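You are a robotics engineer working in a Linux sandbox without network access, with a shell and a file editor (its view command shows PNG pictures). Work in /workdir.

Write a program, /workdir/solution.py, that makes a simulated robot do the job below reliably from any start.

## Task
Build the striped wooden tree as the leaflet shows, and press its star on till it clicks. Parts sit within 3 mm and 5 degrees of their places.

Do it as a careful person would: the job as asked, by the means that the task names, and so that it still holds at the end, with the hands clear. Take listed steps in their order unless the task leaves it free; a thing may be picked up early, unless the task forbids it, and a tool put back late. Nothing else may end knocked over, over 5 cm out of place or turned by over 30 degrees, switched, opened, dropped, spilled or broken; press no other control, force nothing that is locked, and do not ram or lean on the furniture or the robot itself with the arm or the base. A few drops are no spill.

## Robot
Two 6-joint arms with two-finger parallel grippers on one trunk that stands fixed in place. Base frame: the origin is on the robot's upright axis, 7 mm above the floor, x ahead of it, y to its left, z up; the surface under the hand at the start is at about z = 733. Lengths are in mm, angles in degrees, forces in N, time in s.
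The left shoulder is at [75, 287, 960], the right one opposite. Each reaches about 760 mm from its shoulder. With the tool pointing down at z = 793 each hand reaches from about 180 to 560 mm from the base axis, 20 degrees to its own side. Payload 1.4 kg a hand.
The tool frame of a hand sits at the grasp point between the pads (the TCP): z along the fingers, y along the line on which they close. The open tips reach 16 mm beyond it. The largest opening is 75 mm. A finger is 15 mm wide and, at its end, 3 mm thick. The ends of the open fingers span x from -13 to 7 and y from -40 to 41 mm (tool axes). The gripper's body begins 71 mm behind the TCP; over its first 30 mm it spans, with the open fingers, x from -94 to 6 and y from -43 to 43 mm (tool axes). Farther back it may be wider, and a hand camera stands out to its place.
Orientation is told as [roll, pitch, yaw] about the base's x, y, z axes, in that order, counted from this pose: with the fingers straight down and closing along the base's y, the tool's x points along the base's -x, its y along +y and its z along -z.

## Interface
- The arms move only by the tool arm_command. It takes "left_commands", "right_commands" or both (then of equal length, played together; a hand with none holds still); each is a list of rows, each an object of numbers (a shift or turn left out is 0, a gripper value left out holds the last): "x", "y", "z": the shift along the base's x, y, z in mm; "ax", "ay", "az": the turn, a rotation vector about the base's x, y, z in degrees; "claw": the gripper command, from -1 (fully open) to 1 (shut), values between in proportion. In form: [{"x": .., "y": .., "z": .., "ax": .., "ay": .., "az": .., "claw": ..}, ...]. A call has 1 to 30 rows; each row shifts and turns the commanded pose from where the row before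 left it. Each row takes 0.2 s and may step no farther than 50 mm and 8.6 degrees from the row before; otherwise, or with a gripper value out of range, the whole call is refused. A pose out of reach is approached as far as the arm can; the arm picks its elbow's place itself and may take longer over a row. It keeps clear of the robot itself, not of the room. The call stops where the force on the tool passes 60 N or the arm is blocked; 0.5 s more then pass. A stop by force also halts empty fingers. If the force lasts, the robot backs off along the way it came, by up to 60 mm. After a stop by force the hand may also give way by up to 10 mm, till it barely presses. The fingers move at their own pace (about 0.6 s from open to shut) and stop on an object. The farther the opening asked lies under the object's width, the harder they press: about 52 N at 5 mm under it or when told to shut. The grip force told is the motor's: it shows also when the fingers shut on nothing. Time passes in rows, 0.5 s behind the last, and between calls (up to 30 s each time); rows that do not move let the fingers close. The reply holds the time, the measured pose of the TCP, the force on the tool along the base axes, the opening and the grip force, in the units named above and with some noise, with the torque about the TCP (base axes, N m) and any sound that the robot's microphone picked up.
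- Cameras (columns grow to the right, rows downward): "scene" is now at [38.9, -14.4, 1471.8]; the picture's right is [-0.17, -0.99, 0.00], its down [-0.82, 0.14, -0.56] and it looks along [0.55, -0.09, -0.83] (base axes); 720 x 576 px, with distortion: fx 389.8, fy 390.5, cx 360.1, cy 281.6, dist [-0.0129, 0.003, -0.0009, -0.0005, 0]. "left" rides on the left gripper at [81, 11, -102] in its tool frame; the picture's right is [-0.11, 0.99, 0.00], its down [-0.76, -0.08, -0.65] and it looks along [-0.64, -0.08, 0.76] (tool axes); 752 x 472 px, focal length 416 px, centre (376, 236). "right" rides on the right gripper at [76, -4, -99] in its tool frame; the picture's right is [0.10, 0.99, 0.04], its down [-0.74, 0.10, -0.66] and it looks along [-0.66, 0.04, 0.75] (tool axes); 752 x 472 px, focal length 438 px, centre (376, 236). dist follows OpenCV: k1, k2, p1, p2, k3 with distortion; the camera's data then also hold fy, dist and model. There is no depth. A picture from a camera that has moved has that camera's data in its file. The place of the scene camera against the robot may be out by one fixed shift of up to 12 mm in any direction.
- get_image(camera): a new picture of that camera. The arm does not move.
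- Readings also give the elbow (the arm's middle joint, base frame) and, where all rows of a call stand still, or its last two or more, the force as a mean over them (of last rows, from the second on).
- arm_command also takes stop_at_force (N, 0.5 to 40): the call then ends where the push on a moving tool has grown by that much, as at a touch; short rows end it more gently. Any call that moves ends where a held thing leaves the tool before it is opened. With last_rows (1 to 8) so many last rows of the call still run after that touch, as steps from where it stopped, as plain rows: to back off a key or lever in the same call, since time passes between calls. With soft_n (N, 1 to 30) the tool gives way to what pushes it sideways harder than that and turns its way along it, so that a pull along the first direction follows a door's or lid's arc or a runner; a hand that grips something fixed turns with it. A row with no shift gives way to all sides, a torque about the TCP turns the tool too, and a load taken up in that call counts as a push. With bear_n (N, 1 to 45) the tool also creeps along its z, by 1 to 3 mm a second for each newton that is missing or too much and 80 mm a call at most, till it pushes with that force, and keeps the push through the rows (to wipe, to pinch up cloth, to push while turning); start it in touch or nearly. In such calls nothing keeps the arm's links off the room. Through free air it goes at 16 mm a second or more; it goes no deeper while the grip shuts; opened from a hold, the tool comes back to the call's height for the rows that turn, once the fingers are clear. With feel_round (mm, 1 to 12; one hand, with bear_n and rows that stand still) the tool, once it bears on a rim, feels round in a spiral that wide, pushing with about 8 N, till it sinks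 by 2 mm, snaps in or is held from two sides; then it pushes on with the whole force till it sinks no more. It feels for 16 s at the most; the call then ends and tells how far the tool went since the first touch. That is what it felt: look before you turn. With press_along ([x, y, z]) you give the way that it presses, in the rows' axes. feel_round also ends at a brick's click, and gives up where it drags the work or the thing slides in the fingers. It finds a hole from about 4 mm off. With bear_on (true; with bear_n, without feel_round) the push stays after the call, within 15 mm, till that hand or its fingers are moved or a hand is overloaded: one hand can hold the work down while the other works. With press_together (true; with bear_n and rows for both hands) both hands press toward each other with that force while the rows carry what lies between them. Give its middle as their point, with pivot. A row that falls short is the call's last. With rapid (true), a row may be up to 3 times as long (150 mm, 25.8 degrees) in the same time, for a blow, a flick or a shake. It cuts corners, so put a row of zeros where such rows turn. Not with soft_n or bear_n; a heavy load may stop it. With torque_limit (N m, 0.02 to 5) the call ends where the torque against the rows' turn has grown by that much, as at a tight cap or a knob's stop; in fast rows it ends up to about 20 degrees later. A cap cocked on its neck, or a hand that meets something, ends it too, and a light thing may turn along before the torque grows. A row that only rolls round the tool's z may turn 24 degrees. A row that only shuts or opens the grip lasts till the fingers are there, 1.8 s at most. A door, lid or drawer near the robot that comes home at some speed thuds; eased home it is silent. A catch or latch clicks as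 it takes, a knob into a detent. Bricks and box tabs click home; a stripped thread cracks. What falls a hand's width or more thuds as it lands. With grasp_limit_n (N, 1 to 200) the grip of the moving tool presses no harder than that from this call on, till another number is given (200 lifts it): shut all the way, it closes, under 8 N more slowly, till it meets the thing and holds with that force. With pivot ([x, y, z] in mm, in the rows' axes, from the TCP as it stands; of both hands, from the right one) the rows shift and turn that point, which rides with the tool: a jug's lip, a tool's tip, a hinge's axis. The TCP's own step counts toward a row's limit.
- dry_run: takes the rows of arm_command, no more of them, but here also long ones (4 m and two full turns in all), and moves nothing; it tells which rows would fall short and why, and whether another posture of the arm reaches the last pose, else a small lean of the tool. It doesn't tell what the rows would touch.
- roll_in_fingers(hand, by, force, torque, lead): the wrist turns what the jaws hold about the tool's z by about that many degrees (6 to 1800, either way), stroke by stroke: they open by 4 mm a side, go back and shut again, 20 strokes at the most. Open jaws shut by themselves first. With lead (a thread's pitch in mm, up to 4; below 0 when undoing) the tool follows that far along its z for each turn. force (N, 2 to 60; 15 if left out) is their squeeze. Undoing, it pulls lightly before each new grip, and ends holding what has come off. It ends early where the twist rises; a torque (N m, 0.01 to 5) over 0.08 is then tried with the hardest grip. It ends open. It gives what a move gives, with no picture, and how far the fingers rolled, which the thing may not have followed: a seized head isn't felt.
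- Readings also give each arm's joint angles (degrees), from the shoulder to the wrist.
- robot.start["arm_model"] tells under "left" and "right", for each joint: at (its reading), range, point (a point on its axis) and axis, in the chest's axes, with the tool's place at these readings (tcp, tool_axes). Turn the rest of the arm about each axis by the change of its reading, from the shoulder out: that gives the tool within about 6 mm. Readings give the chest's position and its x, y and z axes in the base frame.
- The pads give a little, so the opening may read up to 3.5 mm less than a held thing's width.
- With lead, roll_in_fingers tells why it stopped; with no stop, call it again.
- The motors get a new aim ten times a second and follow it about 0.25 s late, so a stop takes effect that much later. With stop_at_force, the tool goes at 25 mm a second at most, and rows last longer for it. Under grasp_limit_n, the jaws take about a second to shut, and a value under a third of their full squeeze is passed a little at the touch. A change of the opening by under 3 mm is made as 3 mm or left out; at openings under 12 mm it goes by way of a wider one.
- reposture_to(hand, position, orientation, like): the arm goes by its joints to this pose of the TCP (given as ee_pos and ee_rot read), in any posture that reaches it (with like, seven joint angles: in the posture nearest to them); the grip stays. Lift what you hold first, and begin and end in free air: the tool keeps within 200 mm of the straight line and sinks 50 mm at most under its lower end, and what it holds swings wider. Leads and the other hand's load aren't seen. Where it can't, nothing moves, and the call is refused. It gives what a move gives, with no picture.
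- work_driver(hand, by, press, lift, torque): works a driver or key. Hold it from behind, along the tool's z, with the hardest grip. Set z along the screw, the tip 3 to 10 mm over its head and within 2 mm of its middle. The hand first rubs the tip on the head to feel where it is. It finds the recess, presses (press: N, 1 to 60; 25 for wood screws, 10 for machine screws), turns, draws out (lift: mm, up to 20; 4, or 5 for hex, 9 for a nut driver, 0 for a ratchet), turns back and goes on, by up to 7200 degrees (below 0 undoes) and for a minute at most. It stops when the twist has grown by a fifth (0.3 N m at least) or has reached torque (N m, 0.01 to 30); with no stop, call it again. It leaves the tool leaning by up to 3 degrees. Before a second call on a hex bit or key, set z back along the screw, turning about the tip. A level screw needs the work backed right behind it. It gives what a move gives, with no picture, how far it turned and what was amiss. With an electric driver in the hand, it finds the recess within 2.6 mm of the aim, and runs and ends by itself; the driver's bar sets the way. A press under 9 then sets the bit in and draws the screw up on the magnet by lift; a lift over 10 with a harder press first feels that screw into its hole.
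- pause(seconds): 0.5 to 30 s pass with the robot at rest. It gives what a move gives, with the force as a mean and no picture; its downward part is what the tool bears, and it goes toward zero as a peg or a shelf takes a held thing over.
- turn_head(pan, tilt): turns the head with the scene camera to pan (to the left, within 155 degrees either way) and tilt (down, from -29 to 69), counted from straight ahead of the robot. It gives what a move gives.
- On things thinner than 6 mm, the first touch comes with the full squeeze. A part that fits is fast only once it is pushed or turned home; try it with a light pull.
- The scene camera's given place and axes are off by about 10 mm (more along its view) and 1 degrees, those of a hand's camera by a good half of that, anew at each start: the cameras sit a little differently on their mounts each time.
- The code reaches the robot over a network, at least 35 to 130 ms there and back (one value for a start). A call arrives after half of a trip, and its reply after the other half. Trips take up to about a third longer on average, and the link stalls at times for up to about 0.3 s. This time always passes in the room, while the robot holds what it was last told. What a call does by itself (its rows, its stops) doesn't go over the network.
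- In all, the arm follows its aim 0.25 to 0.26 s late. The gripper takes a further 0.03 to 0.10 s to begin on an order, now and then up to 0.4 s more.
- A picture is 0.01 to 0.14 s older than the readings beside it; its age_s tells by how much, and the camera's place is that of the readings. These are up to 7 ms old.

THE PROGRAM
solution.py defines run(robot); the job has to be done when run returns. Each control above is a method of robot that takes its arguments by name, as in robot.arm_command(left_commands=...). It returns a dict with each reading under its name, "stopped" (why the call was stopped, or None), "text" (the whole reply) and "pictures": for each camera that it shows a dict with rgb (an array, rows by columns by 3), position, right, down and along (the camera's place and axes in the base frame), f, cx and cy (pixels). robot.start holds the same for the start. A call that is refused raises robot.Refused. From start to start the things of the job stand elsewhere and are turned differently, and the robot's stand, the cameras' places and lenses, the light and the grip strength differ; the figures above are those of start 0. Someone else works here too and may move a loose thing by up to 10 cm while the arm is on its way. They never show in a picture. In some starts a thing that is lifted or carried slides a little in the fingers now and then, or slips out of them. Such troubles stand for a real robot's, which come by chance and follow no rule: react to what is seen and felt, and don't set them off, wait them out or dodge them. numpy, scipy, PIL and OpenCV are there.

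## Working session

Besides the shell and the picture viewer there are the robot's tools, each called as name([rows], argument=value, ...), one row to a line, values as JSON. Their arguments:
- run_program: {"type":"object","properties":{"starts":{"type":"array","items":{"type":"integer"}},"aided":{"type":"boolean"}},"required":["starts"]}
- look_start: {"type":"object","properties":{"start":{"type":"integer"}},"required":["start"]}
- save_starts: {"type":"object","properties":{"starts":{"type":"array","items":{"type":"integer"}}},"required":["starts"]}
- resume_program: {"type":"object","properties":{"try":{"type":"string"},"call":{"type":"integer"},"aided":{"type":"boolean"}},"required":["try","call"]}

Start 0 reads:
t: 0.0
left_ee_pos: [253.9, 95.6, 1010.1]
left_ee_rot: [-0.7, 0.1, -1.0]
left_force: [-1.1, -0.8, 0.7]
left_moment: [-0.05, -0.01, 0.03]
left_grip_width: 75.0
left_finger_force: 0.1
left_joint angles: [40.5, 9.2, 0.0, 87.8, 82.6, 89.4, 39.5]
left_elbow: [106.9, 259.9, 1221.2]
right_ee_pos: [284.2, -174.8, 1025.4]
right_ee_rot: [0.7, 0.2, 0.4]
right_force: [0.1, 0.1, 0.2]
right_moment: [0.0, 0.01, 0.02]
right_grip_width: 75.0
right_finger_force: 0.2
right_joint angles: [24.7, 5.9, 0.0, 88.0, 85.9, 89.3, 24.3]
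right_elbow: [103.0, -279.8, 1222.8]
chest position: [0.1, -0.1, 959.8]
chest axes: [[1.0, 0.0, 0.0], [0.0, 1.0, 0.0], [0.0, 0.0, 1.0]]
head pan, tilt: [-9.7, 56.1]
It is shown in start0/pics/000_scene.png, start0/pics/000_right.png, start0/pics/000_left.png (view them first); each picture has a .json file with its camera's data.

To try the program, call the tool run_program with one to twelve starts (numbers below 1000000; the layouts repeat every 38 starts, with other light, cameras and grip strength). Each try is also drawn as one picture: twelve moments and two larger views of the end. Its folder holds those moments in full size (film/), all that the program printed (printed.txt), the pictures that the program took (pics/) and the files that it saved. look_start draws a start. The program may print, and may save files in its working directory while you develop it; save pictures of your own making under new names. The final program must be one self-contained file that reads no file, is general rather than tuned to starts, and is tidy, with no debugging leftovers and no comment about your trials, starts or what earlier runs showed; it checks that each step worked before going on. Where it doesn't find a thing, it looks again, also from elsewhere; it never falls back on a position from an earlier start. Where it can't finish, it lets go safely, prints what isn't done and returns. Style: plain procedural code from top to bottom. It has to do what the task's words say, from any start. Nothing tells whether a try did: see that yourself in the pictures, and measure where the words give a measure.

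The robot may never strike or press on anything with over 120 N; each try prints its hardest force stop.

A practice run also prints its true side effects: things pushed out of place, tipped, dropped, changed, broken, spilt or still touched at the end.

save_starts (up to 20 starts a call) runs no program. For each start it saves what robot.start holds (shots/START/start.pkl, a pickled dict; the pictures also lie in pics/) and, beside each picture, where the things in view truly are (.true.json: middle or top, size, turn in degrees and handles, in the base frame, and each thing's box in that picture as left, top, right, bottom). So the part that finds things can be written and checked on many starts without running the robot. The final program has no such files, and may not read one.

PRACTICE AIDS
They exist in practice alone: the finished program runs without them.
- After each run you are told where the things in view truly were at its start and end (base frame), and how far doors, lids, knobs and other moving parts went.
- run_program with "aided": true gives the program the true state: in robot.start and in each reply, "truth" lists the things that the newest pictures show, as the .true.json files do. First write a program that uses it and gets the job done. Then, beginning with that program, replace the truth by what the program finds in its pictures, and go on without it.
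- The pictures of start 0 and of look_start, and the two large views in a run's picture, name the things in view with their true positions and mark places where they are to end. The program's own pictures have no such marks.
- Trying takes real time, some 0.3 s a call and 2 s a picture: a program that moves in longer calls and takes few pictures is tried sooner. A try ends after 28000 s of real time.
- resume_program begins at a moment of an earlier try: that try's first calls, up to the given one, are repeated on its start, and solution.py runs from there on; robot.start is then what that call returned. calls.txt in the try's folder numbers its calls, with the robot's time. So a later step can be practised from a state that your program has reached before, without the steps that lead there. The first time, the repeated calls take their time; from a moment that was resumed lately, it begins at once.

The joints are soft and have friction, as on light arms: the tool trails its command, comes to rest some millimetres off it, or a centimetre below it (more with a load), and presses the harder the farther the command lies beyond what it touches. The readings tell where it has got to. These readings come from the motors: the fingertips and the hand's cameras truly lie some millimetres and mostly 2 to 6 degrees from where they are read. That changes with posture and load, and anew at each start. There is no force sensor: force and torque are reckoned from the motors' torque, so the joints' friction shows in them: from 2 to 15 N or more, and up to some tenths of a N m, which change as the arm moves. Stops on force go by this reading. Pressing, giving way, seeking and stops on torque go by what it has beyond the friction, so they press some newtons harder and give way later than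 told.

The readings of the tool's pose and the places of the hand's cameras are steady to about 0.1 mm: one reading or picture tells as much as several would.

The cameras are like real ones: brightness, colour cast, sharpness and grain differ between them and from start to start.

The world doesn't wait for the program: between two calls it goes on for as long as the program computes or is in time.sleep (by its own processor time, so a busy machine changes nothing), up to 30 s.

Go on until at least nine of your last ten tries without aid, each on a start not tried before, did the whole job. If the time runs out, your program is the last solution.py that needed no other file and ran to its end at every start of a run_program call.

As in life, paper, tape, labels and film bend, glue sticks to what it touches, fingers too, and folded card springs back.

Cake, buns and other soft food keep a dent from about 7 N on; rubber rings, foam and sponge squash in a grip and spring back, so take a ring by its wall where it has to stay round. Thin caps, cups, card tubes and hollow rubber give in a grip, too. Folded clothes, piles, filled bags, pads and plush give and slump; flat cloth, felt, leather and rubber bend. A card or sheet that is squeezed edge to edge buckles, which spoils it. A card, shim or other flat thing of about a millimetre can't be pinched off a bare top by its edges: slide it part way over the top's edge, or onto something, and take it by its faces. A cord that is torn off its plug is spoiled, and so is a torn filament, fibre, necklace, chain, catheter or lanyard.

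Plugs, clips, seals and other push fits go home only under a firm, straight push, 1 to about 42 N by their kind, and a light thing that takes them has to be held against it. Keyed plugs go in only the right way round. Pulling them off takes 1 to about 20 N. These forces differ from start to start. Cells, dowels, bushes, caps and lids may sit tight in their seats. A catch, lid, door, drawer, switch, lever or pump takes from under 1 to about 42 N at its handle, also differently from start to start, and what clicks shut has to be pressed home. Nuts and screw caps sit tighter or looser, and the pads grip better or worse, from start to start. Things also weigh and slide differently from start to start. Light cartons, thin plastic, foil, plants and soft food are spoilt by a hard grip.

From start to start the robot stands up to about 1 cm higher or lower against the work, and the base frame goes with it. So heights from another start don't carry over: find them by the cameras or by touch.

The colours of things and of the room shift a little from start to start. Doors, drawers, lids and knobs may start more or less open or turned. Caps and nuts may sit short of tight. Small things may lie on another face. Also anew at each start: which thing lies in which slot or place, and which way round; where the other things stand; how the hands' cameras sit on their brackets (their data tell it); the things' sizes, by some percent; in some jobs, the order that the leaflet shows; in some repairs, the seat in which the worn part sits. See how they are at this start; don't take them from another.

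```bash
cd /workdir && ls -laR . | head -50 && cat start0/pics/*.json
```

```text
.:
total 16
drwxr-xr-x  4 agent agent 4096 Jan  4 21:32 .
drwxr-xr-x 22 root  root  4096 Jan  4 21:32 ..
drwxr-xr-x  2 agent agent 4096 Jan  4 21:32 pics
drwxr-xr-x  3 agent agent 4096 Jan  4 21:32 start0

./pics:
total 8
drwxr-xr-x 2 agent agent 4096 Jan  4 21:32 .
drwxr-xr-x 4 agent agent 4096 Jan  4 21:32 ..

./start0:
total 12
drwxr-xr-x 3 agent agent 4096 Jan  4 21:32 .
drwxr-xr-x 4 agent agent 4096 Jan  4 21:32 ..
drwxr-xr-x 2 agent agent 4096 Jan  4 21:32 pics

./start0/pics:
total 1496
drwxr-xr-x 2 agent agent   4096 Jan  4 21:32 .
drwxr-xr-x 3 agent agent   4096 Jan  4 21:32 ..
-rw-r--r-- 1 agent agent    196 Jan  1  1970 000_left.json
-rw-r--r-- 1 agent agent 458002 Jan  1  1970 000_left.png
-rw-r--r-- 1 agent agent    197 Jan  1  1970 000_right.json
-rw-r--r-- 1 agent agent 539370 Jan  1  1970 000_right.png
-rw-r--r-- 1 agent agent    271 Jan  1  1970 000_scene.json
-rw-r--r-- 1 agent agent 509686 Jan  1  1970 000_scene.png
{"position": [174.5, 108.5, 1113.0], "right": [0.13, 0.9914, -0.0165], "down": [0.7562, -0.0883, 0.6484], "along": [0.6414, -0.0967, -0.7611], "f": 415.9, "cx": 376.0, "cy": 236.0, "age_s": 0.086}{"position": [208.5, -179.3, 1124.9], "right": [-0.1053, 0.9941, -0.024], "down": [0.7459, 0.0949, 0.6593], "along": [0.6577, 0.0516, -0.7514], "f": 437.5, "cx": 376.0, "cy": 236.0, "age_s": 0.083}{"position": [38.9, -14.4, 1471.8], "right": [-0.168, -0.9858, 0.0], "down": [-0.8181, 0.1394, -0.558], "along": [0.55, -0.0937, -0.8299], "f": 389.8, "cx": 360.1, "cy": 281.6, "fy": 390.5, "dist": [-0.0129, 0.003, -0.0009, -0.0005, 0], "model": "radial", "age_s": 0.095}
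```

View /workdir/start0/pics/000_scene.png

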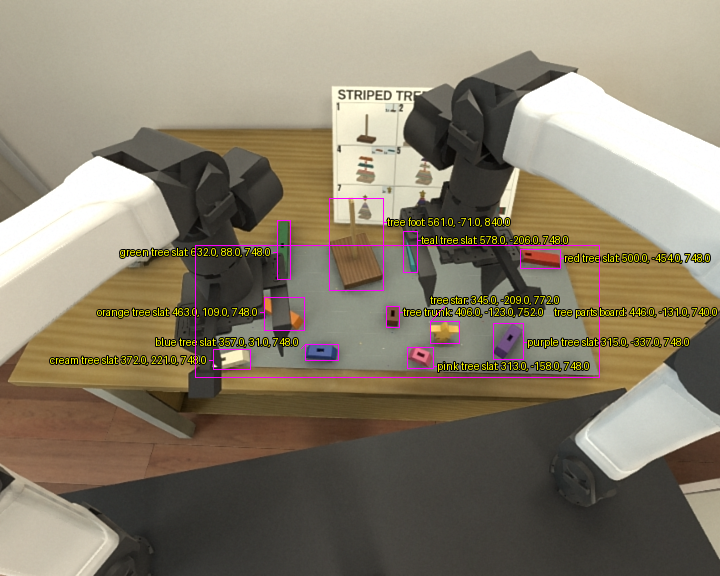

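View /workdir/start0/pics/000_right.png

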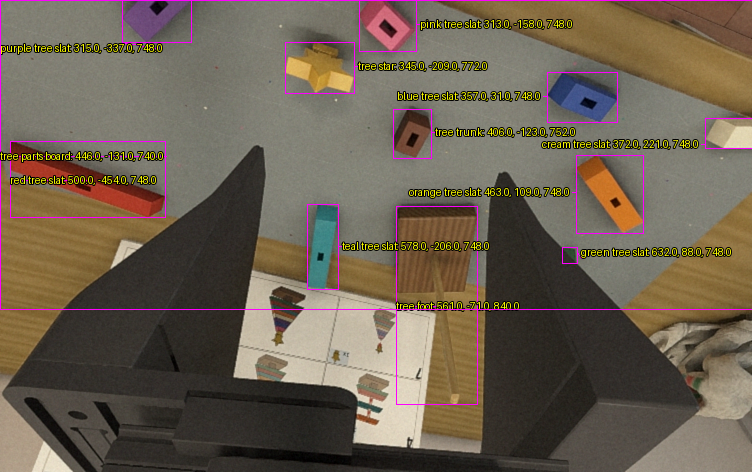

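View /workdir/start0/pics/000_left.png

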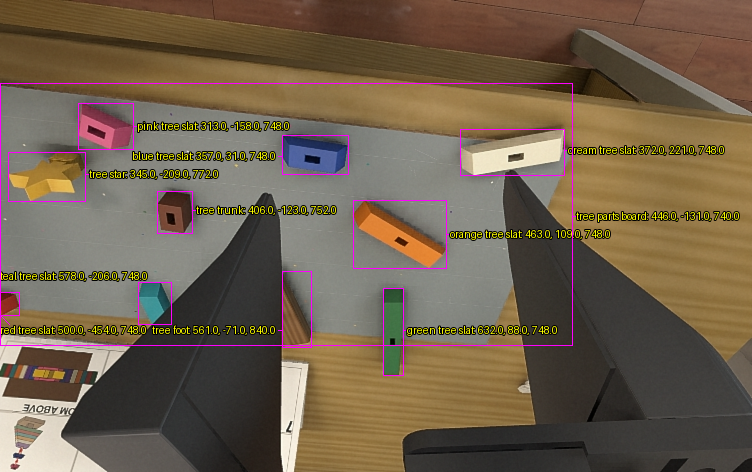

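save_starts(starts=[0,1,2,3,4,5,6,7,8,9,10,11,12,13,14,15,16,17,18,19])

```text
shots/0: start.pkl, pics/000_scene.true.json, pics/000_right.true.json, pics/000_left.true.json
shots/1: start.pkl, pics/000_scene.true.json, pics/000_right.true.json, pics/000_left.true.json
shots/2: start.pkl, pics/000_scene.true.json, pics/000_right.true.json, pics/000_left.true.json
shots/3: start.pkl, pics/000_scene.true.json, pics/000_right.true.json, pics/000_left.true.json
shots/4: start.pkl, pics/000_scene.true.json, pics/000_right.true.json, pics/000_left.true.json
shots/5: start.pkl, pics/000_scene.true.json, pics/000_right.true.json, pics/000_left.true.json
shots/6: start.pkl, pics/000_scene.true.json, pics/000_right.true.json, pics/000_left.true.json
shots/7: start.pkl, pics/000_scene.true.json, pics/000_right.true.json, pics/000_left.true.json
shots/8: start.pkl, pics/000_scene.true.json, pics/000_right.true.json, pics/000_left.true.json
shots/9: start.pkl, pics/000_scene.true.json, pics/000_right.true.json, pics/000_left.true.json
shots/10: start.pkl, pics/000_scene.true.json, pics/000_right.true.json, pics/000_left.true.json
shots/11: start.pkl, pics/000_scene.true.json, pics/000_right.true.json, pics/000_left.true.json
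shots/12: start.pkl, pics/000_scene.true.json, pics/000_right.true.json, pics/000_left.true.json
shots/13: start.pkl, pics/000_scene.true.json, pics/000_right.true.json, pics/000_left.true.json
shots/14: start.pkl, pics/000_scene.true.json, pics/000_right.true.json, pics/000_left.true.json
shots/15: start.pkl, pics/000_scene.true.json, pics/000_right.true.json, pics/000_left.true.json
shots/16: start.pkl, pics/000_scene.true.json, pics/000_right.true.json, pics/000_left.true.json
shots/17: start.pkl, pics/000_scene.true.json, pics/000_right.true.json, pics/000_left.true.json
shots/18: start.pkl, pics/000_scene.true.json, pics/000_right.true.json, pics/000_left.true.json
shots/19: start.pkl, pics/000_scene.true.json, pics/000_right.true.json, pics/000_left.true.json
```

look_start(start=1)

```text
t: 0.0
left_ee_pos: [264.3, 55.4, 1003.7]
left_ee_rot: [-0.8, 0.3, -0.9]
left_force: [0.4, -0.3, 0.0]
left_moment: [0.0, 0.01, 0.03]
left_grip_width: 74.9
left_finger_force: 0.0
left_joint angles: [44.3, 17.0, 0.0, 79.6, 83.0, 89.2, 43.3]
left_elbow: [130.1, 231.8, 1211.8]
right_ee_pos: [336.6, -203.8, 968.0]
right_ee_rot: [0.8, 0.2, 0.7]
right_force: [0.4, -0.6, 0.4]
right_moment: [0.01, 0.02, -0.02]
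right_grip_width: 74.9
right_finger_force: 0.0
right_joint angles: [16.4, 13.7, 0.0, 91.9, 74.3, 89.2, 15.7]
right_elbow: [138.9, -276.9, 1216.1]
chest position: [0.2, 0.0, 960.1]
chest axes: [[1.0, 0.0, 0.0], [0.0, 1.0, 0.0], [0.0, 0.0, 1.0]]
head pan, tilt: [-19.5, 62.3]
pictures: runs/002_start1/pics/000_scene.png, runs/002_start1/pics/000_right.png, runs/002_start1/pics/000_left.png
```

```bash
cd /workdir && cat shots/0/pics/000_scene.true.json; echo; python3 -c "
import pickle
d=pickle.load(open('shots/0/start.pkl','rb'))
for k,v in d.items():
    if k=='pictures':
        for c,p in v.items(): print(c,{a:(b if a!='rgb' else b.shape) for a,b in p.items()})
    else: print(k,repr(v))
"; nproc; free -g; python3 -V; pip list 2>/dev/null
```

```text
{"time_s": 0.0, "things": [{"name": "tree foot", "centre": [561.0, -71.0, 840.0], "size": [127.0, 88.0, 202.0], "yaw": -173.0, "tilt": 0, "foot_top_z": [739.0, 941.0], "box": [329, 198, 383, 290]}, {"name": "tree trunk", "centre": [406.0, -123.0, 752.0], "size": [33.0, 23.0, 25.0], "yaw": 164.0, "tilt": 0, "foot_top_z": [739.0, 764.0], "box": [386, 306, 399, 327]}, {"name": "green tree slat", "centre": [632.0, 88.0, 748.0], "size": [168.0, 23.0, 18.0], "yaw": -5.0, "tilt": 0, "foot_top_z": [739.0, 756.0], "box": [277, 220, 290, 279]}, {"name": "red tree slat", "centre": [500.0, -454.0, 748.0], "size": [150.0, 23.0, 18.0], "yaw": 68.0, "tilt": 0, "foot_top_z": [739.0, 756.0], "box": [520, 249, 560, 268]}, {"name": "teal tree slat", "centre": [578.0, -206.0, 748.0], "size": [133.0, 23.0, 18.0], "yaw": 175.0, "tilt": 0, "foot_top_z": [739.0, 756.0], "box": [403, 231, 417, 272]}, {"name": "orange tree slat", "centre": [463.0, 109.0, 748.0], "size": [115.0, 23.0, 18.0], "yaw": 49.0, "tilt": 0, "foot_top_z": [739.0, 756.0], "box":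 [264, 297, 304, 330]}, {"name": "cream tree slat", "centre": [372.0, 221.0, 748.0], "size": [97.0, 23.0, 18.0], "yaw": -84.0, "tilt": 0, "foot_top_z": [739.0, 756.0], "box": [213, 349, 250, 369]}, {"name": "purple tree slat", "centre": [315.0, -337.0, 748.0], "size": [80.0, 23.0, 18.0], "yaw": 131.0, "tilt": 0, "foot_top_z": [739.0, 756.0], "box": [493, 323, 523, 359]}, {"name": "blue tree slat", "centre": [357.0, 31.0, 748.0], "size": [62.0, 23.0, 18.0], "yaw": -105.0, "tilt": 0, "foot_top_z": [739.0, 756.0], "box": [305, 344, 338, 360]}, {"name": "pink tree slat", "centre": [313.0, -158.0, 748.0], "size": [45.0, 23.0, 18.0], "yaw": -125.0, "tilt": 0, "foot_top_z": [739.0, 756.0], "box": [407, 347, 433, 368]}, {"name": "tree star", "centre": [345.0, -209.0, 772.0], "size": [54.0, 16.0, 66.0], "yaw": 78.0, "tilt": 0, "foot_top_z": [739.0, 805.0], "box": [430, 321, 459, 343]}, {"name": "tree parts board", "centre": [446.0, -131.0, 740.0], "size": [780.0, 302.0, 15.0], "yaw": -102.0, "tilt": 0, "foot_top_z": [733.0, 748.0], "box": [195, 245, 599, 377]}]}
stopped None
text 't: 0.0\nleft_ee_pos: [253.9, 95.6, 1010.1]\nleft_ee_rot: [-0.7, 0.1, -1.0]\nleft_force: [-1.1, -0.8, 0.7]\nleft_moment: [-0.05, -0.01, 0.03]\nleft_grip_width: 75.0\nleft_finger_force: 0.1\nleft_joint angles: [40.5, 9.2, 0.0, 87.8, 82.6, 89.4, 39.5]\nleft_elbow: [106.9, 259.9, 1221.2]\nright_ee_pos: [284.2, -174.8, 1025.4]\nright_ee_rot: [0.7, 0.2, 0.4]\nright_force: [0.1, 0.1, 0.2]\nright_moment: [0.0, 0.01, 0.02]\nright_grip_width: 75.0\nright_finger_force: 0.2\nright_joint angles: [24.7, 5.9, 0.0, 88.0, 85.9, 89.3, 24.3]\nright_elbow: [103.0, -279.8, 1222.8]\nchest position: [0.1, -0.1, 959.8]\nchest axes: [[1.0, 0.0, 0.0], [0.0, 1.0, 0.0], [0.0, 0.0, 1.0]]\nhead pan, tilt: [-9.7, 56.1]'
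t 0.0
left_ee_pos [253.9, 95.6, 1010.1]
left_ee_rot [-0.7, 0.1, -1.0]
left_force [-1.1, -0.8, 0.7]
left_moment [-0.05, -0.01, 0.03]
left_grip_width 75.0
left_finger_force 0.1
left_joint angles [40.5, 9.2, 0.0, 87.8, 82.6, 89.4, 39.5]
left_elbow [106.9, 259.9, 1221.2]
right_ee_pos [284.2, -174.8, 1025.4]
right_ee_rot [0.7, 0.2, 0.4]
right_force [0.1, 0.1, 0.2]
right_moment [0.0, 0.01, 0.02]
right_grip_width 75.0
right_finger_force 0.2
right_joint angles [24.7, 5.9, 0.0, 88.0, 85.9, 89.3, 24.3]
right_elbow [103.0, -279.8, 1222.8]
chest position [0.1, -0.1, 959.8]
chest axes [[1.0, 0.0, 0.0], [0.0, 1.0, 0.0], [0.0, 0.0, 1.0]]
head pan, tilt [-9.7, 56.1]
scene {'position': array([  38.9,  -14.4, 1471.8]), 'right': array([-0.168 , -0.9858,  0.    ]), 'down': array([-0.8181,  0.1394, -0.558 ]), 'along': array([ 0.55  , -0.0937, -0.8299]), 'f': 389.8, 'cx': 360.1, 'cy': 281.6, 'fy': 390.5, 'dist': array([-0.0129,  0.003 , -0.0009, -0.0005,  0.    ]), 'model': 'radial', 'age_s': 0.095, 'rgb': (576, 720, 3)}
right {'position': array([ 208.5, -179.3, 1124.9]), 'right': array([-0.1053,  0.9941, -0.024 ]), 'down': array([0.7459, 0.0949, 0.6593]), 'along': array([ 0.6577,  0.0516, -0.7514]), 'f': 437.5, 'cx': 376.0, 'cy': 236.0, 'age_s': 0.083, 'rgb': (472, 752, 3)}
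left {'position': array([ 174.5,  108.5, 1113. ]), 'right': array([ 0.13  ,  0.9914, -0.0165]), 'down': array([ 0.7562, -0.0883,  0.6484]), 'along': array([ 0.6414, -0.0967, -0.7611]), 'f': 415.9, 'cx': 376.0, 'cy': 236.0, 'age_s': 0.086, 'rgb': (472, 752, 3)}
arm_model {'left': {'at': [40.45, 9.17, 0.0, 87.83, 82.63, 89.4, 39.48], 'range': [[-148.0, 173.0], [-88.0, 118.0], [0.0, 0.0], [2.0, 175.0], [-88.0, 88.0], [2.0, 178.0], [-118.0, 118.0]], 'point': [[60.0, 300.0, -40.9], [75.2, 287.0, 0.0], [75.2, 287.0, 0.0], [107.2, 259.7, 260.6], [297.8, 97.2, 290.3], [328.2, 71.3, 216.6], [298.1, 96.5, 181.0]], 'axis': [[0.0, 0.0, -1.0], [0.6489, 0.7609, 0.0], [0.0, 0.0, 0.0], [0.6489, 0.7609, 0.0], [0.6489, 0.7609, 0.0], [0.7609, -0.6488, 0.0065], [0.0018, 0.0122, 0.9999]], 'slides': [False, False, False, False, False, False, False], 'tcp': [253.9, 95.6, 50.1], 'tool_axes': [[-0.9999, 0.0171, 0.0016], [0.0171, 0.9998, -0.0123], [-0.0018, -0.0122, -0.9999]]}, 'right': {'at': [24.72, 5.91, 0.0, 88.05, 85.93, 89.3, 24.32], 'range': [[-148.0, 173.0], [-88.0, 118.0], [0.0, 0.0], [2.0, 175.0], [-88.0, 88.0], [2.0, 178.0], [-118.0, 118.0]], 'point': [[60.0, -300.0, -40.9], [78.2, -291.6, 0.0], [78.2, -291.6, 0.0], [102.9, -280.2, 262.6], [328.6, -176.3, 305.5], [364.7, -159.7, 231.6], [328.6, -175.8, 196.2]], 'axis': [[0.0, 0.0, 1.0], [-0.4182, 0.9083, 0.0], [0.0, 0.0, 0.0], [-0.4182, 0.9083, 0.0], [-0.4182, 0.9083, 0.0], [-0.9083, -0.4182, -0.0018], [-0.0035, 0.0119, -0.9999]], 'slides': [False, False, False, False, False, False, False], 'tcp': [284.2, -174.6, 65.4], 'tool_axes': [[-1.0, -0.007, 0.0034], [-0.0069, 0.9999, 0.0119], [-0.0035, 0.0119, -0.9999]]}}
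2
               total        used        free      shared  buff/cache   available
Mem:               3           0           3           0           0           3
Swap:              0           0           0
Python 3.13.15
```

View /workdir/runs/002_start1/pics/000_scene.png

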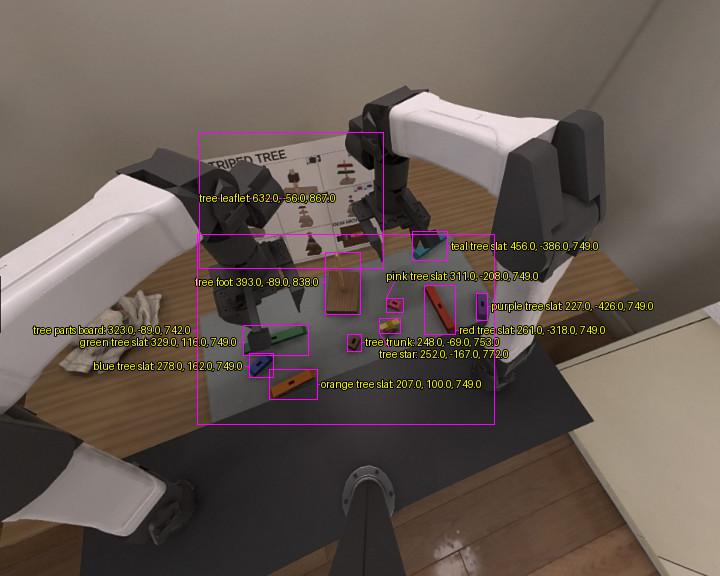

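save_starts(starts=[20,21,22,23,24,25,26,27,28,29,30,31,32,33,34,35,36,37,38,39])

```text
shots/20: start.pkl, pics/000_scene.true.json, pics/000_right.true.json, pics/000_left.true.json
shots/21: start.pkl, pics/000_scene.true.json, pics/000_right.true.json, pics/000_left.true.json
shots/22: start.pkl, pics/000_scene.true.json, pics/000_right.true.json, pics/000_left.true.json
shots/23: start.pkl, pics/000_scene.true.json, pics/000_right.true.json, pics/000_left.true.json
shots/24: start.pkl, pics/000_scene.true.json, pics/000_right.true.json, pics/000_left.true.json
shots/25: start.pkl, pics/000_scene.true.json, pics/000_right.true.json, pics/000_left.true.json
shots/26: start.pkl, pics/000_scene.true.json, pics/000_right.true.json, pics/000_left.true.json
shots/27: start.pkl, pics/000_scene.true.json, pics/000_right.true.json, pics/000_left.true.json
shots/28: start.pkl, pics/000_scene.true.json, pics/000_right.true.json, pics/000_left.true.json
shots/29: start.pkl, pics/000_scene.true.json, pics/000_right.true.json, pics/000_left.true.json
shots/30: start.pkl, pics/000_scene.true.json, pics/000_right.true.json, pics/000_left.true.json
shots/31: start.pkl, pics/000_scene.true.json, pics/000_right.true.json, pics/000_left.true.json
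shots/32: start.pkl, pics/000_scene.true.json, pics/000_right.true.json, pics/000_left.true.json
shots/33: start.pkl, pics/000_scene.true.json, pics/000_right.true.json, pics/000_left.true.json
shots/34: start.pkl, pics/000_scene.true.json, pics/000_right.true.json, pics/000_left.true.json
shots/35: start.pkl, pics/000_scene.true.json, pics/000_right.true.json, pics/000_left.true.json
shots/36: start.pkl, pics/000_scene.true.json, pics/000_right.true.json, pics/000_left.true.json
shots/37: start.pkl, pics/000_scene.true.json, pics/000_right.true.json, pics/000_left.true.json
shots/38: start.pkl, pics/000_scene.true.json, pics/000_right.true.json, pics/000_left.true.json
shots/39: start.pkl, pics/000_scene.true.json, pics/000_right.true.json, pics/000_left.true.json
```

```bash
cd /workdir && mkdir -p dev && cat > dev/survey.py <<'E'
import json,pickle,numpy as np,cv2
for s in range(40):
    T={}
    for c in ('scene','left','right'):
        for t in json.load(open(f'shots/{s}/pics/000_{c}.true.json'))['things']: T[t['name']]=t
    d=pickle.load(open(f'shots/{s}/start.pkl','rb'))
    print('==',s,d['head pan, tilt'],d['pictures']['scene']['f'],d['pictures']['scene']['rgb'].shape,d['pictures']['left']['f'],d['pictures']['right']['f'])
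    for n,t in T.items():
        if s<6 or 'slat' not in n: print('  ',n,t['centre'],t['size'],t['yaw'],t['tilt'],t['foot_top_z'], {k:v for k,v in t.items() if k not in('name','centre','size','yaw','tilt','foot_top_z','box')})
for k in range(0,40,12):
    ims=[pickle.load(open(f'shots/{s}/start.pkl','rb'))['pictures']['scene']['rgb'] for s in range(k,min(k+12,40))]
    ims=[cv2.putText(cv2.resize(i,(540,432)),str(k+j),(5,25),0,1,(255,0,0),2) for j,i in enumerate(ims)]
    while len(ims)<12: ims.append(ims[0]*0)
    cv2.imwrite(f'dev/m{k}.png',np.vstack([np.hstack(ims[r*4:r*4+4]) for r in range(3)])[...,::-1])
E
python3 dev/survey.py
```

```text
== 0 [-9.7, 56.1] 389.8 (576, 720, 3) 415.9 437.5
   tree foot [561.0, -71.0, 840.0] [127.0, 88.0, 202.0] -173.0 0 [739.0, 941.0] {}
   tree trunk [406.0, -123.0, 752.0] [33.0, 23.0, 25.0] 164.0 0 [739.0, 764.0] {}
   green tree slat [632.0, 88.0, 748.0] [168.0, 23.0, 18.0] -5.0 0 [739.0, 756.0] {}
   red tree slat [500.0, -454.0, 748.0] [150.0, 23.0, 18.0] 68.0 0 [739.0, 756.0] {}
   teal tree slat [578.0, -206.0, 748.0] [133.0, 23.0, 18.0] 175.0 0 [739.0, 756.0] {}
   orange tree slat [463.0, 109.0, 748.0] [115.0, 23.0, 18.0] 49.0 0 [739.0, 756.0] {}
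   cream tree slat [372.0, 221.0, 748.0] [97.0, 23.0, 18.0] -84.0 0 [739.0, 756.0] {}
   purple tree slat [315.0, -337.0, 748.0] [80.0, 23.0, 18.0] 131.0 0 [739.0, 756.0] {}
   blue tree slat [357.0, 31.0, 748.0] [62.0, 23.0, 18.0] -105.0 0 [739.0, 756.0] {}
   pink tree slat [313.0, -158.0, 748.0] [45.0, 23.0, 18.0] -125.0 0 [739.0, 756.0] {}
   tree star [345.0, -209.0, 772.0] [54.0, 16.0, 66.0] 78.0 0 [739.0, 805.0] {}
   tree parts board [446.0, -131.0, 740.0] [780.0, 302.0, 15.0] -102.0 0 [733.0, 748.0] {}
== 1 [-19.5, 62.3] 285.9 (576, 720, 3) 378.8 397.4
   tree foot [393.0, -89.0, 838.0] [123.0, 85.0, 196.0] 158.0 0 [740.0, 937.0] {}
   tree trunk [248.0, -69.0, 753.0] [32.0, 23.0, 25.0] 133.0 0 [740.0, 765.0] {}
   green tree slat [329.0, 116.0, 749.0] [163.0, 23.0, 17.0] -90.0 0 [740.0, 757.0] {}
   red tree slat [261.0, -318.0, 749.0] [146.0, 23.0, 17.0] 1.0 0 [740.0, 757.0] {}
   teal tree slat [456.0, -386.0, 749.0] [129.0, 23.0, 17.0] -71.0 0 [740.0, 757.0] {}
   orange tree slat [207.0, 100.0, 749.0] [112.0, 23.0, 17.0] -84.0 0 [740.0, 757.0] {}
   cream tree slat [478.0, 183.0, 747.0] [95.0, 23.0, 17.0] -82.0 12 [735.0, 758.0] {}
   purple tree slat [227.0, -426.0, 749.0] [78.0, 23.0, 17.0] 152.0 0 [740.0, 757.0] {}
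   blue tree slat [278.0, 162.0, 749.0] [61.0, 23.0, 17.0] 117.0 0 [740.0, 757.0] {}
   pink tree slat [311.0, -208.0, 749.0] [44.0, 23.0, 17.0] 45.0 0 [740.0, 757.0] {}
   tree star [252.0, -167.0, 772.0] [52.0, 15.0, 64.0] 91.0 0 [740.0, 804.0] {}
   tree parts board [323.0, -89.0, 742.0] [758.0, 294.0, 14.0] -89.0 0 [735.0, 749.0] {}
   tree leaflet [632.0, -56.0, 867.0] [420.0, 193.0, 265.0] -94.0 0 [735.0, 1000.0] {}
== 2 [-10.8, 55.8] 303.2 (576, 720, 3) 437.7 386.3
   tree foot [582.0, -70.0, 836.0] [121.0, 84.0, 193.0] 172.0 0 [739.0, 933.0] {}
   tree trunk [404.0, -91.0, 751.0] [32.0, 22.0, 24.0] -107.0 0 [739.0, 763.0] {}
   green tree slat [444.0, 99.0, 748.0] [161.0, 22.0, 17.0] 92.0 0 [739.0, 756.0] {}
   red tree slat [630.0, -274.0, 748.0] [144.0, 22.0, 17.0] 106.0 0 [739.0, 756.0] {}
   teal tree slat [519.0, -233.0, 748.0] [127.0, 22.0, 17.0] -14.0 0 [739.0, 756.0] {}
   orange tree slat [384.0, 27.0, 748.0] [110.0, 22.0, 17.0] 88.0 0 [739.0, 756.0] {}
   cream tree slat [611.0, 138.0, 748.0] [93.0, 22.0, 17.0] 116.0 0 [739.0, 756.0] {}
   purple tree slat [425.0, -343.0, 748.0] [77.0, 22.0, 17.0] -109.0 0 [739.0, 756.0] {}
   blue tree slat [360.0, 181.0, 748.0] [60.0, 22.0, 17.0] -47.0 0 [739.0, 756.0] {}
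   pink tree slat [549.0, -426.0, 748.0] [43.0, 22.0, 17.0] -41.0 0 [739.0, 756.0] {}
   tree star [422.0, -191.0, 771.0] [52.0, 15.0, 63.0] 103.0 0 [739.0, 802.0] {}
   tree parts board [500.0, -119.0, 740.0] [748.0, 290.0, 14.0] -90.0 0 [733.0, 748.0] {}
== 3 [6.0, 60.4] 319.7 (576, 720, 3) 387.0 389.0
   tree foot [491.0, 148.0, 840.0] [122.0, 84.0, 194.0] 54.0 0 [744.0, 937.0] {}
   tree trunk [359.0, 128.0, 756.0] [32.0, 22.0, 24.0] 68.0 0 [744.0, 768.0] {}
   green tree slat [393.0, 311.0, 752.0] [161.0, 22.0, 17.0] -78.0 0 [744.0, 760.0] {}
   red tree slat [441.0, -226.0, 752.0] [144.0, 22.0, 17.0] 12.0 0 [744.0, 760.0] {}
   teal tree slat [397.0, -51.0, 752.0] [127.0, 22.0, 17.0] -77.0 0 [744.0, 760.0] {}
   orange tree slat [230.0, 136.0, 750.0] [110.0, 22.0, 17.0] 99.0 12 [738.0, 762.0] {}
   cream tree slat [504.0, 293.0, 752.0] [93.0, 22.0, 17.0] 4.0 0 [744.0, 760.0] {}
   purple tree slat [244.0, -135.0, 751.0] [77.0, 22.0, 17.0] 106.0 14 [738.0, 764.0] {}
   blue tree slat [330.0, 266.0, 752.0] [60.0, 22.0, 17.0] -66.0 0 [744.0, 760.0] {}
   pink tree slat [308.0, -232.0, 752.0] [43.0, 22.0, 17.0] 79.0 0 [744.0, 760.0] {}
   tree star [317.0, 25.0, 775.0] [52.0, 15.0, 63.0] 102.0 0 [744.0, 807.0] {}
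   tree parts board [387.0, 95.0, 745.0] [748.0, 290.0, 14.0] -88.0 0 [738.0, 752.0] {}
== 4 [-12.3, 54.0] 287.8 (576, 720, 3) 439.6 384.0
   tree foot [549.0, 85.0, 841.0] [130.0, 90.0, 207.0] -177.0 0 [737.0, 944.0] {}
   tree trunk [440.0, 48.0, 750.0] [34.0, 24.0, 26.0] -115.0 0 [737.0, 763.0] {}
   green tree slat [512.0, 268.0, 746.0] [172.0, 24.0, 18.0] -89.0 0 [737.0, 755.0] {}
   red tree slat [389.0, -226.0, 746.0] [154.0, 24.0, 18.0] -64.0 0 [737.0, 755.0] {}
   teal tree slat [623.0, -307.0, 746.0] [136.0, 24.0, 18.0] -105.0 0 [737.0, 755.0] {}
   orange tree slat [354.0, 237.0, 746.0] [118.0, 24.0, 18.0] 94.0 0 [737.0, 755.0] {}
   cream tree slat [570.0, 261.0, 746.0] [100.0, 24.0, 18.0] 96.0 0 [737.0, 755.0] {}
   purple tree slat [375.0, -328.0, 746.0] [82.0, 24.0, 18.0] 179.0 0 [737.0, 755.0] {}
   blue tree slat [458.0, 278.0, 746.0] [64.0, 24.0, 18.0] 50.0 0 [737.0, 755.0] {}
   pink tree slat [595.0, -126.0, 746.0] [46.0, 24.0, 18.0] -104.0 0 [737.0, 755.0] {}
   tree star [427.0, -70.0, 771.0] [55.0, 16.0, 67.0] 79.0 0 [737.0, 805.0] {}
   tree parts board [497.0, 19.0, 739.0] [798.0, 309.0, 15.0] -89.0 0 [731.0, 746.0] {}
== 5 [-3.4, 61.2] 380.7 (576, 720, 3) 415.6 429.7
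   tree foot [515.0, -63.0, 850.0] [124.0, 86.0, 198.0] 22.0 0 [751.0, 948.0] {}
   tree trunk [490.0, 81.0, 763.0] [32.0, 23.0, 25.0] -145.0 0 [751.0, 775.0] {}
   green tree slat [376.0, -227.0, 759.0] [164.0, 23.0, 17.0] -169.0 0 [751.0, 768.0] {}
   red tree slat [510.0, 262.0, 759.0] [147.0, 23.0, 17.0] -103.0 0 [751.0, 768.0] {}
   teal tree slat [585.0, -292.0, 759.0] [130.0, 23.0, 17.0] -165.0 5 [745.0, 773.0] {}
   orange tree slat [377.0, 250.0, 759.0] [113.0, 23.0, 17.0] -100.0 0 [751.0, 768.0] {}
   cream tree slat [582.0, 198.0, 759.0] [96.0, 23.0, 17.0] -56.0 0 [751.0, 768.0] {}
   purple tree slat [528.0, -195.0, 759.0] [78.0, 23.0, 17.0] -27.0 0 [751.0, 768.0] {}
   blue tree slat [329.0, 275.0, 759.0] [61.0, 23.0, 17.0] 70.0 0 [751.0, 768.0] {}
   pink tree slat [310.0, -345.0, 759.0] [44.0, 23.0, 17.0] 0.0 0 [751.0, 768.0] {}
   tree star [363.0, -84.0, 783.0] [53.0, 15.0, 65.0] 86.0 0 [751.0, 815.0] {}
   tree parts board [450.0, 6.0, 752.0] [765.0, 296.0, 14.0] -94.0 0 [745.0, 759.0] {}
== 6 [-1.5, 62.1] 283.4 (576, 720, 3) 439.9 379.1
   tree foot [435.0, -3.0, 856.0] [129.0, 89.0, 206.0] 140.0 0 [753.0, 959.0] {}
   tree trunk [332.0, -17.0, 766.0] [34.0, 24.0, 26.0] 36.0 0 [753.0, 779.0] {}
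   tree star [263.0, -76.0, 786.0] [55.0, 16.0, 67.0] 76.0 0 [753.0, 820.0] {}
   tree parts board [368.0, 1.0, 754.0] [795.0, 308.0, 15.0] -104.0 0 [747.0, 762.0] {}
   tree leaflet [654.0, -92.0, 880.0] [420.0, 193.0, 265.0] -102.0 0 [747.0, 1012.0] {}
== 7 [5.2, 54.3] 338.8 (576, 720, 3) 381.5 384.0
   tree foot [490.0, 79.0, 838.0] [123.0, 85.0, 195.0] 46.0 0 [740.0, 936.0] {}
   tree trunk [366.0, 143.0, 753.0] [32.0, 23.0, 25.0] -9.0 0 [740.0, 765.0] {}
   tree star [338.0, -45.0, 772.0] [52.0, 15.0, 64.0] 108.0 0 [740.0, 804.0] {}
   tree parts board [427.0, 39.0, 742.0] [755.0, 293.0, 14.0] -86.0 0 [735.0, 749.0] {}
   tree leaflet [730.0, 92.0, 867.0] [420.0, 193.0, 265.0] -79.0 0 [735.0, 1000.0] {}
== 8 [-7.7, 58.4] 366.6 (576, 720, 3) 434.2 358.4
   tree foot [564.0, -46.0, 836.0] [121.0, 84.0, 192.0] -76.0 0 [740.0, 933.0] {}
   tree trunk [385.0, -45.0, 752.0] [32.0, 22.0, 24.0] 150.0 0 [740.0, 764.0] {}
   tree star [404.0, -103.0, 772.0] [51.0, 15.0, 63.0] 101.0 0 [740.0, 803.0] {}
   tree parts board [458.0, -26.0, 742.0] [743.0, 288.0, 14.0] -80.0 0 [735.0, 749.0] {}Traceback (most recent call last):
  File "/workdir/dev/survey.py", line 9, in <module>
    if s<6 or 'slat' not in n: print('  ',n,t['centre'],t['size'],t['yaw'],t['tilt'],t['foot_top_z'], {k:v for k,v in t.items() if k not in('name','centre','size','yaw','tilt','foot_top_z','box')})
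                                                        ~^^^^^^^^
KeyError: 'size'
```

View /workdir/dev/m0.png

```text
The path /workdir/dev/m0.png does not exist. Please provide a valid path.
```

```bash
cd /workdir && cat > dev/survey.py <<'E'
import json,pickle,numpy as np,cv2
for s in range(40):
    T={}
    for c in ('scene','left','right'):
        for t in json.load(open(f'shots/{s}/pics/000_{c}.true.json'))['things']:
            if 'size' in t or t['name'] not in T: T[t['name']]=t
    d=pickle.load(open(f'shots/{s}/start.pkl','rb'))
    def g(n):
        t=T.get(n); return None if t is None else ([int(x) for x in t['centre']],t.get('yaw'))
    print('==',s,d['head pan, tilt'],d['pictures']['scene']['f'],'foot',g('tree foot'),T['tree foot']['size'],'star',g('tree star'),'board',g('tree parts board'),'leaf',g('tree leaflet'))
    for n,t in T.items():
        if 'size' not in t or not 'tree' in n: print('    ',t)
        elif t['tilt']>1: print('     tilt',n,t['tilt'],t['centre'])
for k in range(0,40,12):
    ims=[pickle.load(open(f'shots/{s}/start.pkl','rb'))['pictures']['scene']['rgb'] for s in range(k,min(k+12,40))]
    ims=[cv2.putText(cv2.resize(i,(540,432)),str(k+j),(5,25),0,1,(255,0,0),2) for j,i in enumerate(ims)]
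    while len(ims)<12: ims.append(ims[0]*0)
    cv2.imwrite(f'dev/m{k}.png',np.vstack([np.hstack(ims[r*4:r*4+4]) for r in range(3)])[...,::-1])
E
python3 dev/survey.py
```

```text
== 0 [-9.7, 56.1] 389.8 foot ([561, -71, 840], -173.0) [127.0, 88.0, 202.0] star ([345, -209, 772], 78.0) board ([446, -131, 740], -102.0) leaf None
== 1 [-19.5, 62.3] 285.9 foot ([393, -89, 838], 158.0) [123.0, 85.0, 196.0] star ([252, -167, 772], 91.0) board ([323, -89, 742], -89.0) leaf ([632, -56, 867], -94.0)
     tilt cream tree slat 12 [478.0, 183.0, 747.0]
== 2 [-10.8, 55.8] 303.2 foot ([582, -70, 836], 172.0) [121.0, 84.0, 193.0] star ([422, -191, 771], 103.0) board ([500, -119, 740], -90.0) leaf None
== 3 [6.0, 60.4] 319.7 foot ([491, 148, 840], 54.0) [122.0, 84.0, 194.0] star ([317, 25, 775], 102.0) board ([387, 95, 745], -88.0) leaf None
     tilt orange tree slat 12 [230.0, 136.0, 750.0]
     tilt purple tree slat 14 [244.0, -135.0, 751.0]
== 4 [-12.3, 54.0] 287.8 foot ([549, 85, 841], -177.0) [130.0, 90.0, 207.0] star ([427, -70, 771], 79.0) board ([497, 19, 739], -89.0) leaf None
== 5 [-3.4, 61.2] 380.7 foot ([515, -63, 850], 22.0) [124.0, 86.0, 198.0] star ([363, -84, 783], 86.0) board ([450, 6, 752], -94.0) leaf None
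     tilt teal tree slat 5 [585.0, -292.0, 759.0]
== 6 [-1.5, 62.1] 283.4 foot ([435, -3, 856], 140.0) [129.0, 89.0, 206.0] star ([263, -76, 786], 76.0) board ([368, 1, 754], -104.0) leaf ([654, -92, 880], -102.0)
== 7 [5.2, 54.3] 338.8 foot ([490, 79, 838], 46.0) [123.0, 85.0, 195.0] star ([338, -45, 772], 108.0) board ([427, 39, 742], -86.0) leaf ([730, 92, 867], -79.0)
== 8 [-7.7, 58.4] 366.6 foot ([564, -46, 836], -76.0) [121.0, 84.0, 192.0] star ([404, -103, 772], 101.0) board ([458, -26, 742], -80.0) leaf None
     {'name': 'painted t-shirt', 'centre': [556.0, 570.0, 766.0], 'corners': [[452.0, 600.0, 736.0], [641.0, 482.0, 738.0], [664.0, 534.0, 738.0], [493.0, 680.0, 743.0]], 'top_z': 846.0, 'own_corners': [[634.0, 586.0, 736.0], [564.0, 567.0, 736.0], [493.0, 660.0, 736.0], [622.0, 502.0, 736.0]], 'lies_open': 0.2, 'neck': [470.0, 580.0, 740.0], 'box': [11, 261, 123, 348]}
== 9 [6.2, 58.5] 284.3 foot ([471, 87, 843], 55.0) [127.0, 88.0, 202.0] star ([344, -65, 775], 111.0) board ([424, 56, 743], -82.0) leaf ([708, 53, 868], -82.0)
== 10 [-21.9, 64.7] 302.9 foot ([246, -31, 841], -7.0) [127.0, 88.0, 201.0] star ([279, -147, 773], 86.0) board ([352, -65, 741], -93.0) leaf ([661, 2, 867], -96.0)
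== 11 [-14.2, 60.2] 326.9 foot ([442, -127, 858], 5.0) [129.0, 89.0, 205.0] star ([268, -242, 789], 74.0) board ([354, -155, 757], -100.0) leaf ([682, -189, 882], -104.0)
== 12 [17.2, 62.7] 353.1 foot ([406, 160, 845], -71.0) [122.0, 85.0, 195.0] star ([311, -19, 779], 103.0) board ([368, 90, 749], -77.0) leaf None
     {'name': 'painted t-shirt', 'centre': [420.0, 687.0, 774.0], 'corners': [[313.0, 709.0, 744.0], [510.0, 606.0, 746.0], [529.0, 660.0, 746.0], [347.0, 792.0, 750.0]], 'top_z': 853.0, 'own_corners': [[496.0, 709.0, 744.0], [427.0, 685.0, 743.0], [350.0, 772.0, 743.0], [490.0, 624.0, 743.0]], 'lies_open': 0.2, 'neck': [333.0, 691.0, 747.0], 'box': [102, 164, 194, 240]}
== 13 [-2.4, 58.4] 312.5 foot ([477, -56, 845], 179.0) [128.0, 89.0, 204.0] star ([350, -163, 776], -94.0) board ([431, -48, 744], -92.0) leaf None
== 14 [-16.7, 63.0] 335.4 foot ([565, -37, 853], 21.0) [128.0, 88.0, 203.0] star ([387, -194, 785], -84.0) board ([486, -79, 753], -92.0) leaf None
== 15 [1.8, 56.7] 343.8 foot ([548, 45, 845], -71.0) [126.0, 87.0, 200.0] star ([351, -65, 777], 78.0) board ([451, 13, 746], -102.0) leaf None
== 16 [-6.3, 56.9] 378.4 foot ([518, -79, 844], -92.0) [127.0, 88.0, 202.0] star ([407, -183, 776], -84.0) board ([476, -75, 745], -83.0) leaf None
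== 17 [2.6, 59.7] 298.3 foot ([513, 47, 838], 23.0) [121.0, 84.0, 192.0] star ([356, -52, 773], 97.0) board ([424, 36, 743], -80.0) leaf ([720, 177, 869], -84.0)
     tilt red tree slat 4 [633.0, -230.0, 749.0]
     {'name': 'painted t-shirt', 'centre': [494.0, 631.0, 768.0], 'corners': [[388.0, 656.0, 738.0], [582.0, 547.0, 740.0], [602.0, 600.0, 740.0], [425.0, 738.0, 744.0]], 'top_z': 847.0, 'own_corners': [[570.0, 650.0, 738.0], [501.0, 628.0, 738.0], [427.0, 719.0, 737.0], [562.0, 566.0, 737.0]], 'lies_open': 0.2, 'neck': [407.0, 637.0, 741.0], 'box': [88, 247, 165, 315]}
== 18 [-17.4, 62.8] 321.4 foot ([407, -42, 844], -154.0) [122.0, 85.0, 195.0] star ([276, -204, 778], 85.0) board ([363, -116, 748], -95.0) leaf ([645, -240, 874], -102.0)
     tilt cream tree slat 6 [539.0, 153.0, 754.0]
== 19 [7.9, 60.2] 327.0 foot ([474, 109, 835], 18.0) [124.0, 86.0, 197.0] star ([352, -89, 769], 110.0) board ([405, 46, 738], -76.0) leaf None
== 20 [-1.3, 59.1] 343.1 foot ([525, 46, 844], -71.0) [127.0, 88.0, 203.0] star ([459, -165, 776], -55.0) board ([465, -36, 744], -52.0) leaf None
     {'name': 'painted t-shirt', 'centre': [276.0, 521.0, 769.0], 'corners': [[171.0, 495.0, 739.0], [393.0, 485.0, 741.0], [387.0, 542.0, 741.0], [167.0, 585.0, 745.0]], 'top_z': 848.0, 'own_corners': [[336.0, 573.0, 739.0], [284.0, 522.0, 738.0], [177.0, 568.0, 738.0], [367.0, 493.0, 738.0]], 'lies_open': 0.2, 'neck': [196.0, 487.0, 742.0], 'box': [106, 321, 165, 404]}
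== 21 [4.5, 59.0] 308.9 foot ([580, -1, 849], -37.0) [124.0, 86.0, 197.0] star ([388, -87, 782], 92.0) board ([460, 18, 752], -92.0) leaf None
     tilt teal tree slat 10 [610.0, -290.0, 757.0]
== 22 [-5.0, 59.5] 365.7 foot ([507, 58, 857], -13.0) [128.0, 88.0, 204.0] star ([314, -82, 788], 92.0) board ([400, -20, 757], -98.0) leaf ([684, -30, 882], -101.0)
== 23 [5.0, 49.7] 300.0 foot ([593, -29, 850], -82.0) [128.0, 89.0, 204.0] star ([386, -142, 782], 88.0) board ([474, -47, 750], -92.0) leaf None
     tilt pink tree slat 12 [622.0, -292.0, 756.0]
== 24 [-15.9, 61.7] 341.4 foot ([443, -124, 848], -60.0) [124.0, 86.0, 198.0] star ([284, -194, 781], 85.0) board ([374, -106, 751], -95.0) leaf ([698, -74, 876], -87.0)
== 25 [4.3, 57.5] 392.1 foot ([331, 46, 857], 80.0) [129.0, 89.0, 205.0] star ([353, -94, 788], 80.0) board None leaf None
== 26 [-14.4, 60.7] 295.0 foot ([554, -137, 842], -122.0) [122.0, 85.0, 195.0] star ([323, -125, 776], 53.0) board ([444, -99, 746], -127.0) leaf ([676, -297, 871], -134.0)
     {'name': 'stamper parts board', 'centre': [495.0, -138.0, 586.0], 'size': [783.0, 306.0, 6.0], 'yaw': 53.0, 'tilt': 0, 'foot_top_z': [584.0, 589.0]}
== 27 [7.5, 53.4] 341.4 foot ([550, 53, 842], 126.0) [123.0, 85.0, 196.0] star ([364, -99, 776], 93.0) board ([440, -1, 746], -87.0) leaf None
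== 28 [-6.2, 57.2] 361.2 foot ([557, 41, 846], -102.0) [123.0, 85.0, 196.0] star ([374, -69, 780], 88.0) board ([459, 22, 749], -92.0) leaf None
== 29 [-7.4, 62.8] 394.4 foot ([558, 12, 840], -179.0) [127.0, 88.0, 202.0] star ([405, -114, 772], -90.0) board ([464, -7, 741], -84.0) leaf None
     {'name': 'painted t-shirt', 'centre': [568.0, 578.0, 765.0], 'corners': [[464.0, 609.0, 735.0], [651.0, 488.0, 737.0], [674.0, 540.0, 737.0], [505.0, 688.0, 742.0]], 'top_z': 844.0, 'own_corners': [[645.0, 593.0, 735.0], [575.0, 575.0, 735.0], [506.0, 669.0, 734.0], [632.0, 509.0, 734.0]], 'lies_open': 0.2, 'neck': [482.0, 589.0, 738.0], 'box': [35, 192, 125, 284]}
== 30 [13.0, 52.9] 348.4 foot ([482, 155, 853], -163.0) [125.0, 86.0, 198.0] star ([318, 10, 786], -88.0) board ([388, 100, 755], -79.0) leaf ([708, 77, 880], -79.0)
== 31 [-0.3, 50.5] 366.5 foot ([563, -49, 850], -164.0) [124.0, 86.0, 197.0] star ([373, -121, 783], 87.0) board ([446, 5, 753], -86.0) leaf None
== 32 [-5.6, 63.0] 328.2 foot ([401, -35, 839], -41.0) [123.0, 85.0, 197.0] star ([265, -143, 773], 80.0) board ([361, -64, 742], -100.0) leaf ([676, -73, 867], -102.0)
== 33 [-10.2, 63.4] 325.3 foot ([555, -2, 855], -81.0) [129.0, 89.0, 205.0] star ([391, -111, 786], 72.0) board ([475, -40, 754], -92.0) leaf None
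== 34 [2.2, 63.2] 337.4 foot ([420, 121, 845], -102.0) [121.0, 84.0, 193.0] star ([255, -16, 779], 94.0) board ([328, 82, 749], -86.0) leaf ([641, 107, 875], -80.0)
== 35 [-3.9, 55.5] 352.8 foot ([578, -32, 843], -102.0) [127.0, 88.0, 202.0] star ([394, -132, 775], 92.0) board ([486, -36, 743], -85.0) leaf None
== 36 [9.7, 64.0] 366.0 foot ([505, 52, 850], 66.0) [125.0, 87.0, 200.0] star ([329, -7, 783], 89.0) board ([409, 70, 752], -88.0) leaf None
== 37 [-7.7, 60.2] 322.6 foot ([479, -19, 841], -150.0) [124.0, 86.0, 197.0] star ([352, -123, 775], 92.0) board ([430, -25, 744], -88.0) leaf None
== 38 [-2.9, 55.8] 372.9 foot ([561, -71, 840], -173.0) [127.0, 88.0, 202.0] star ([345, -209, 772], 78.0) board ([446, -131, 740], -102.0) leaf ([736, -267, 866], -104.0)
== 39 [-12.9, 63.9] 305.3 foot ([393, -89, 838], 158.0) [123.0, 85.0, 196.0] star ([252, -167, 772], 91.0) board ([323, -89, 742], -89.0) leaf ([632, -56, 867], -94.0)
     tilt cream tree slat 13 [477.0, 183.0, 747.0]
```

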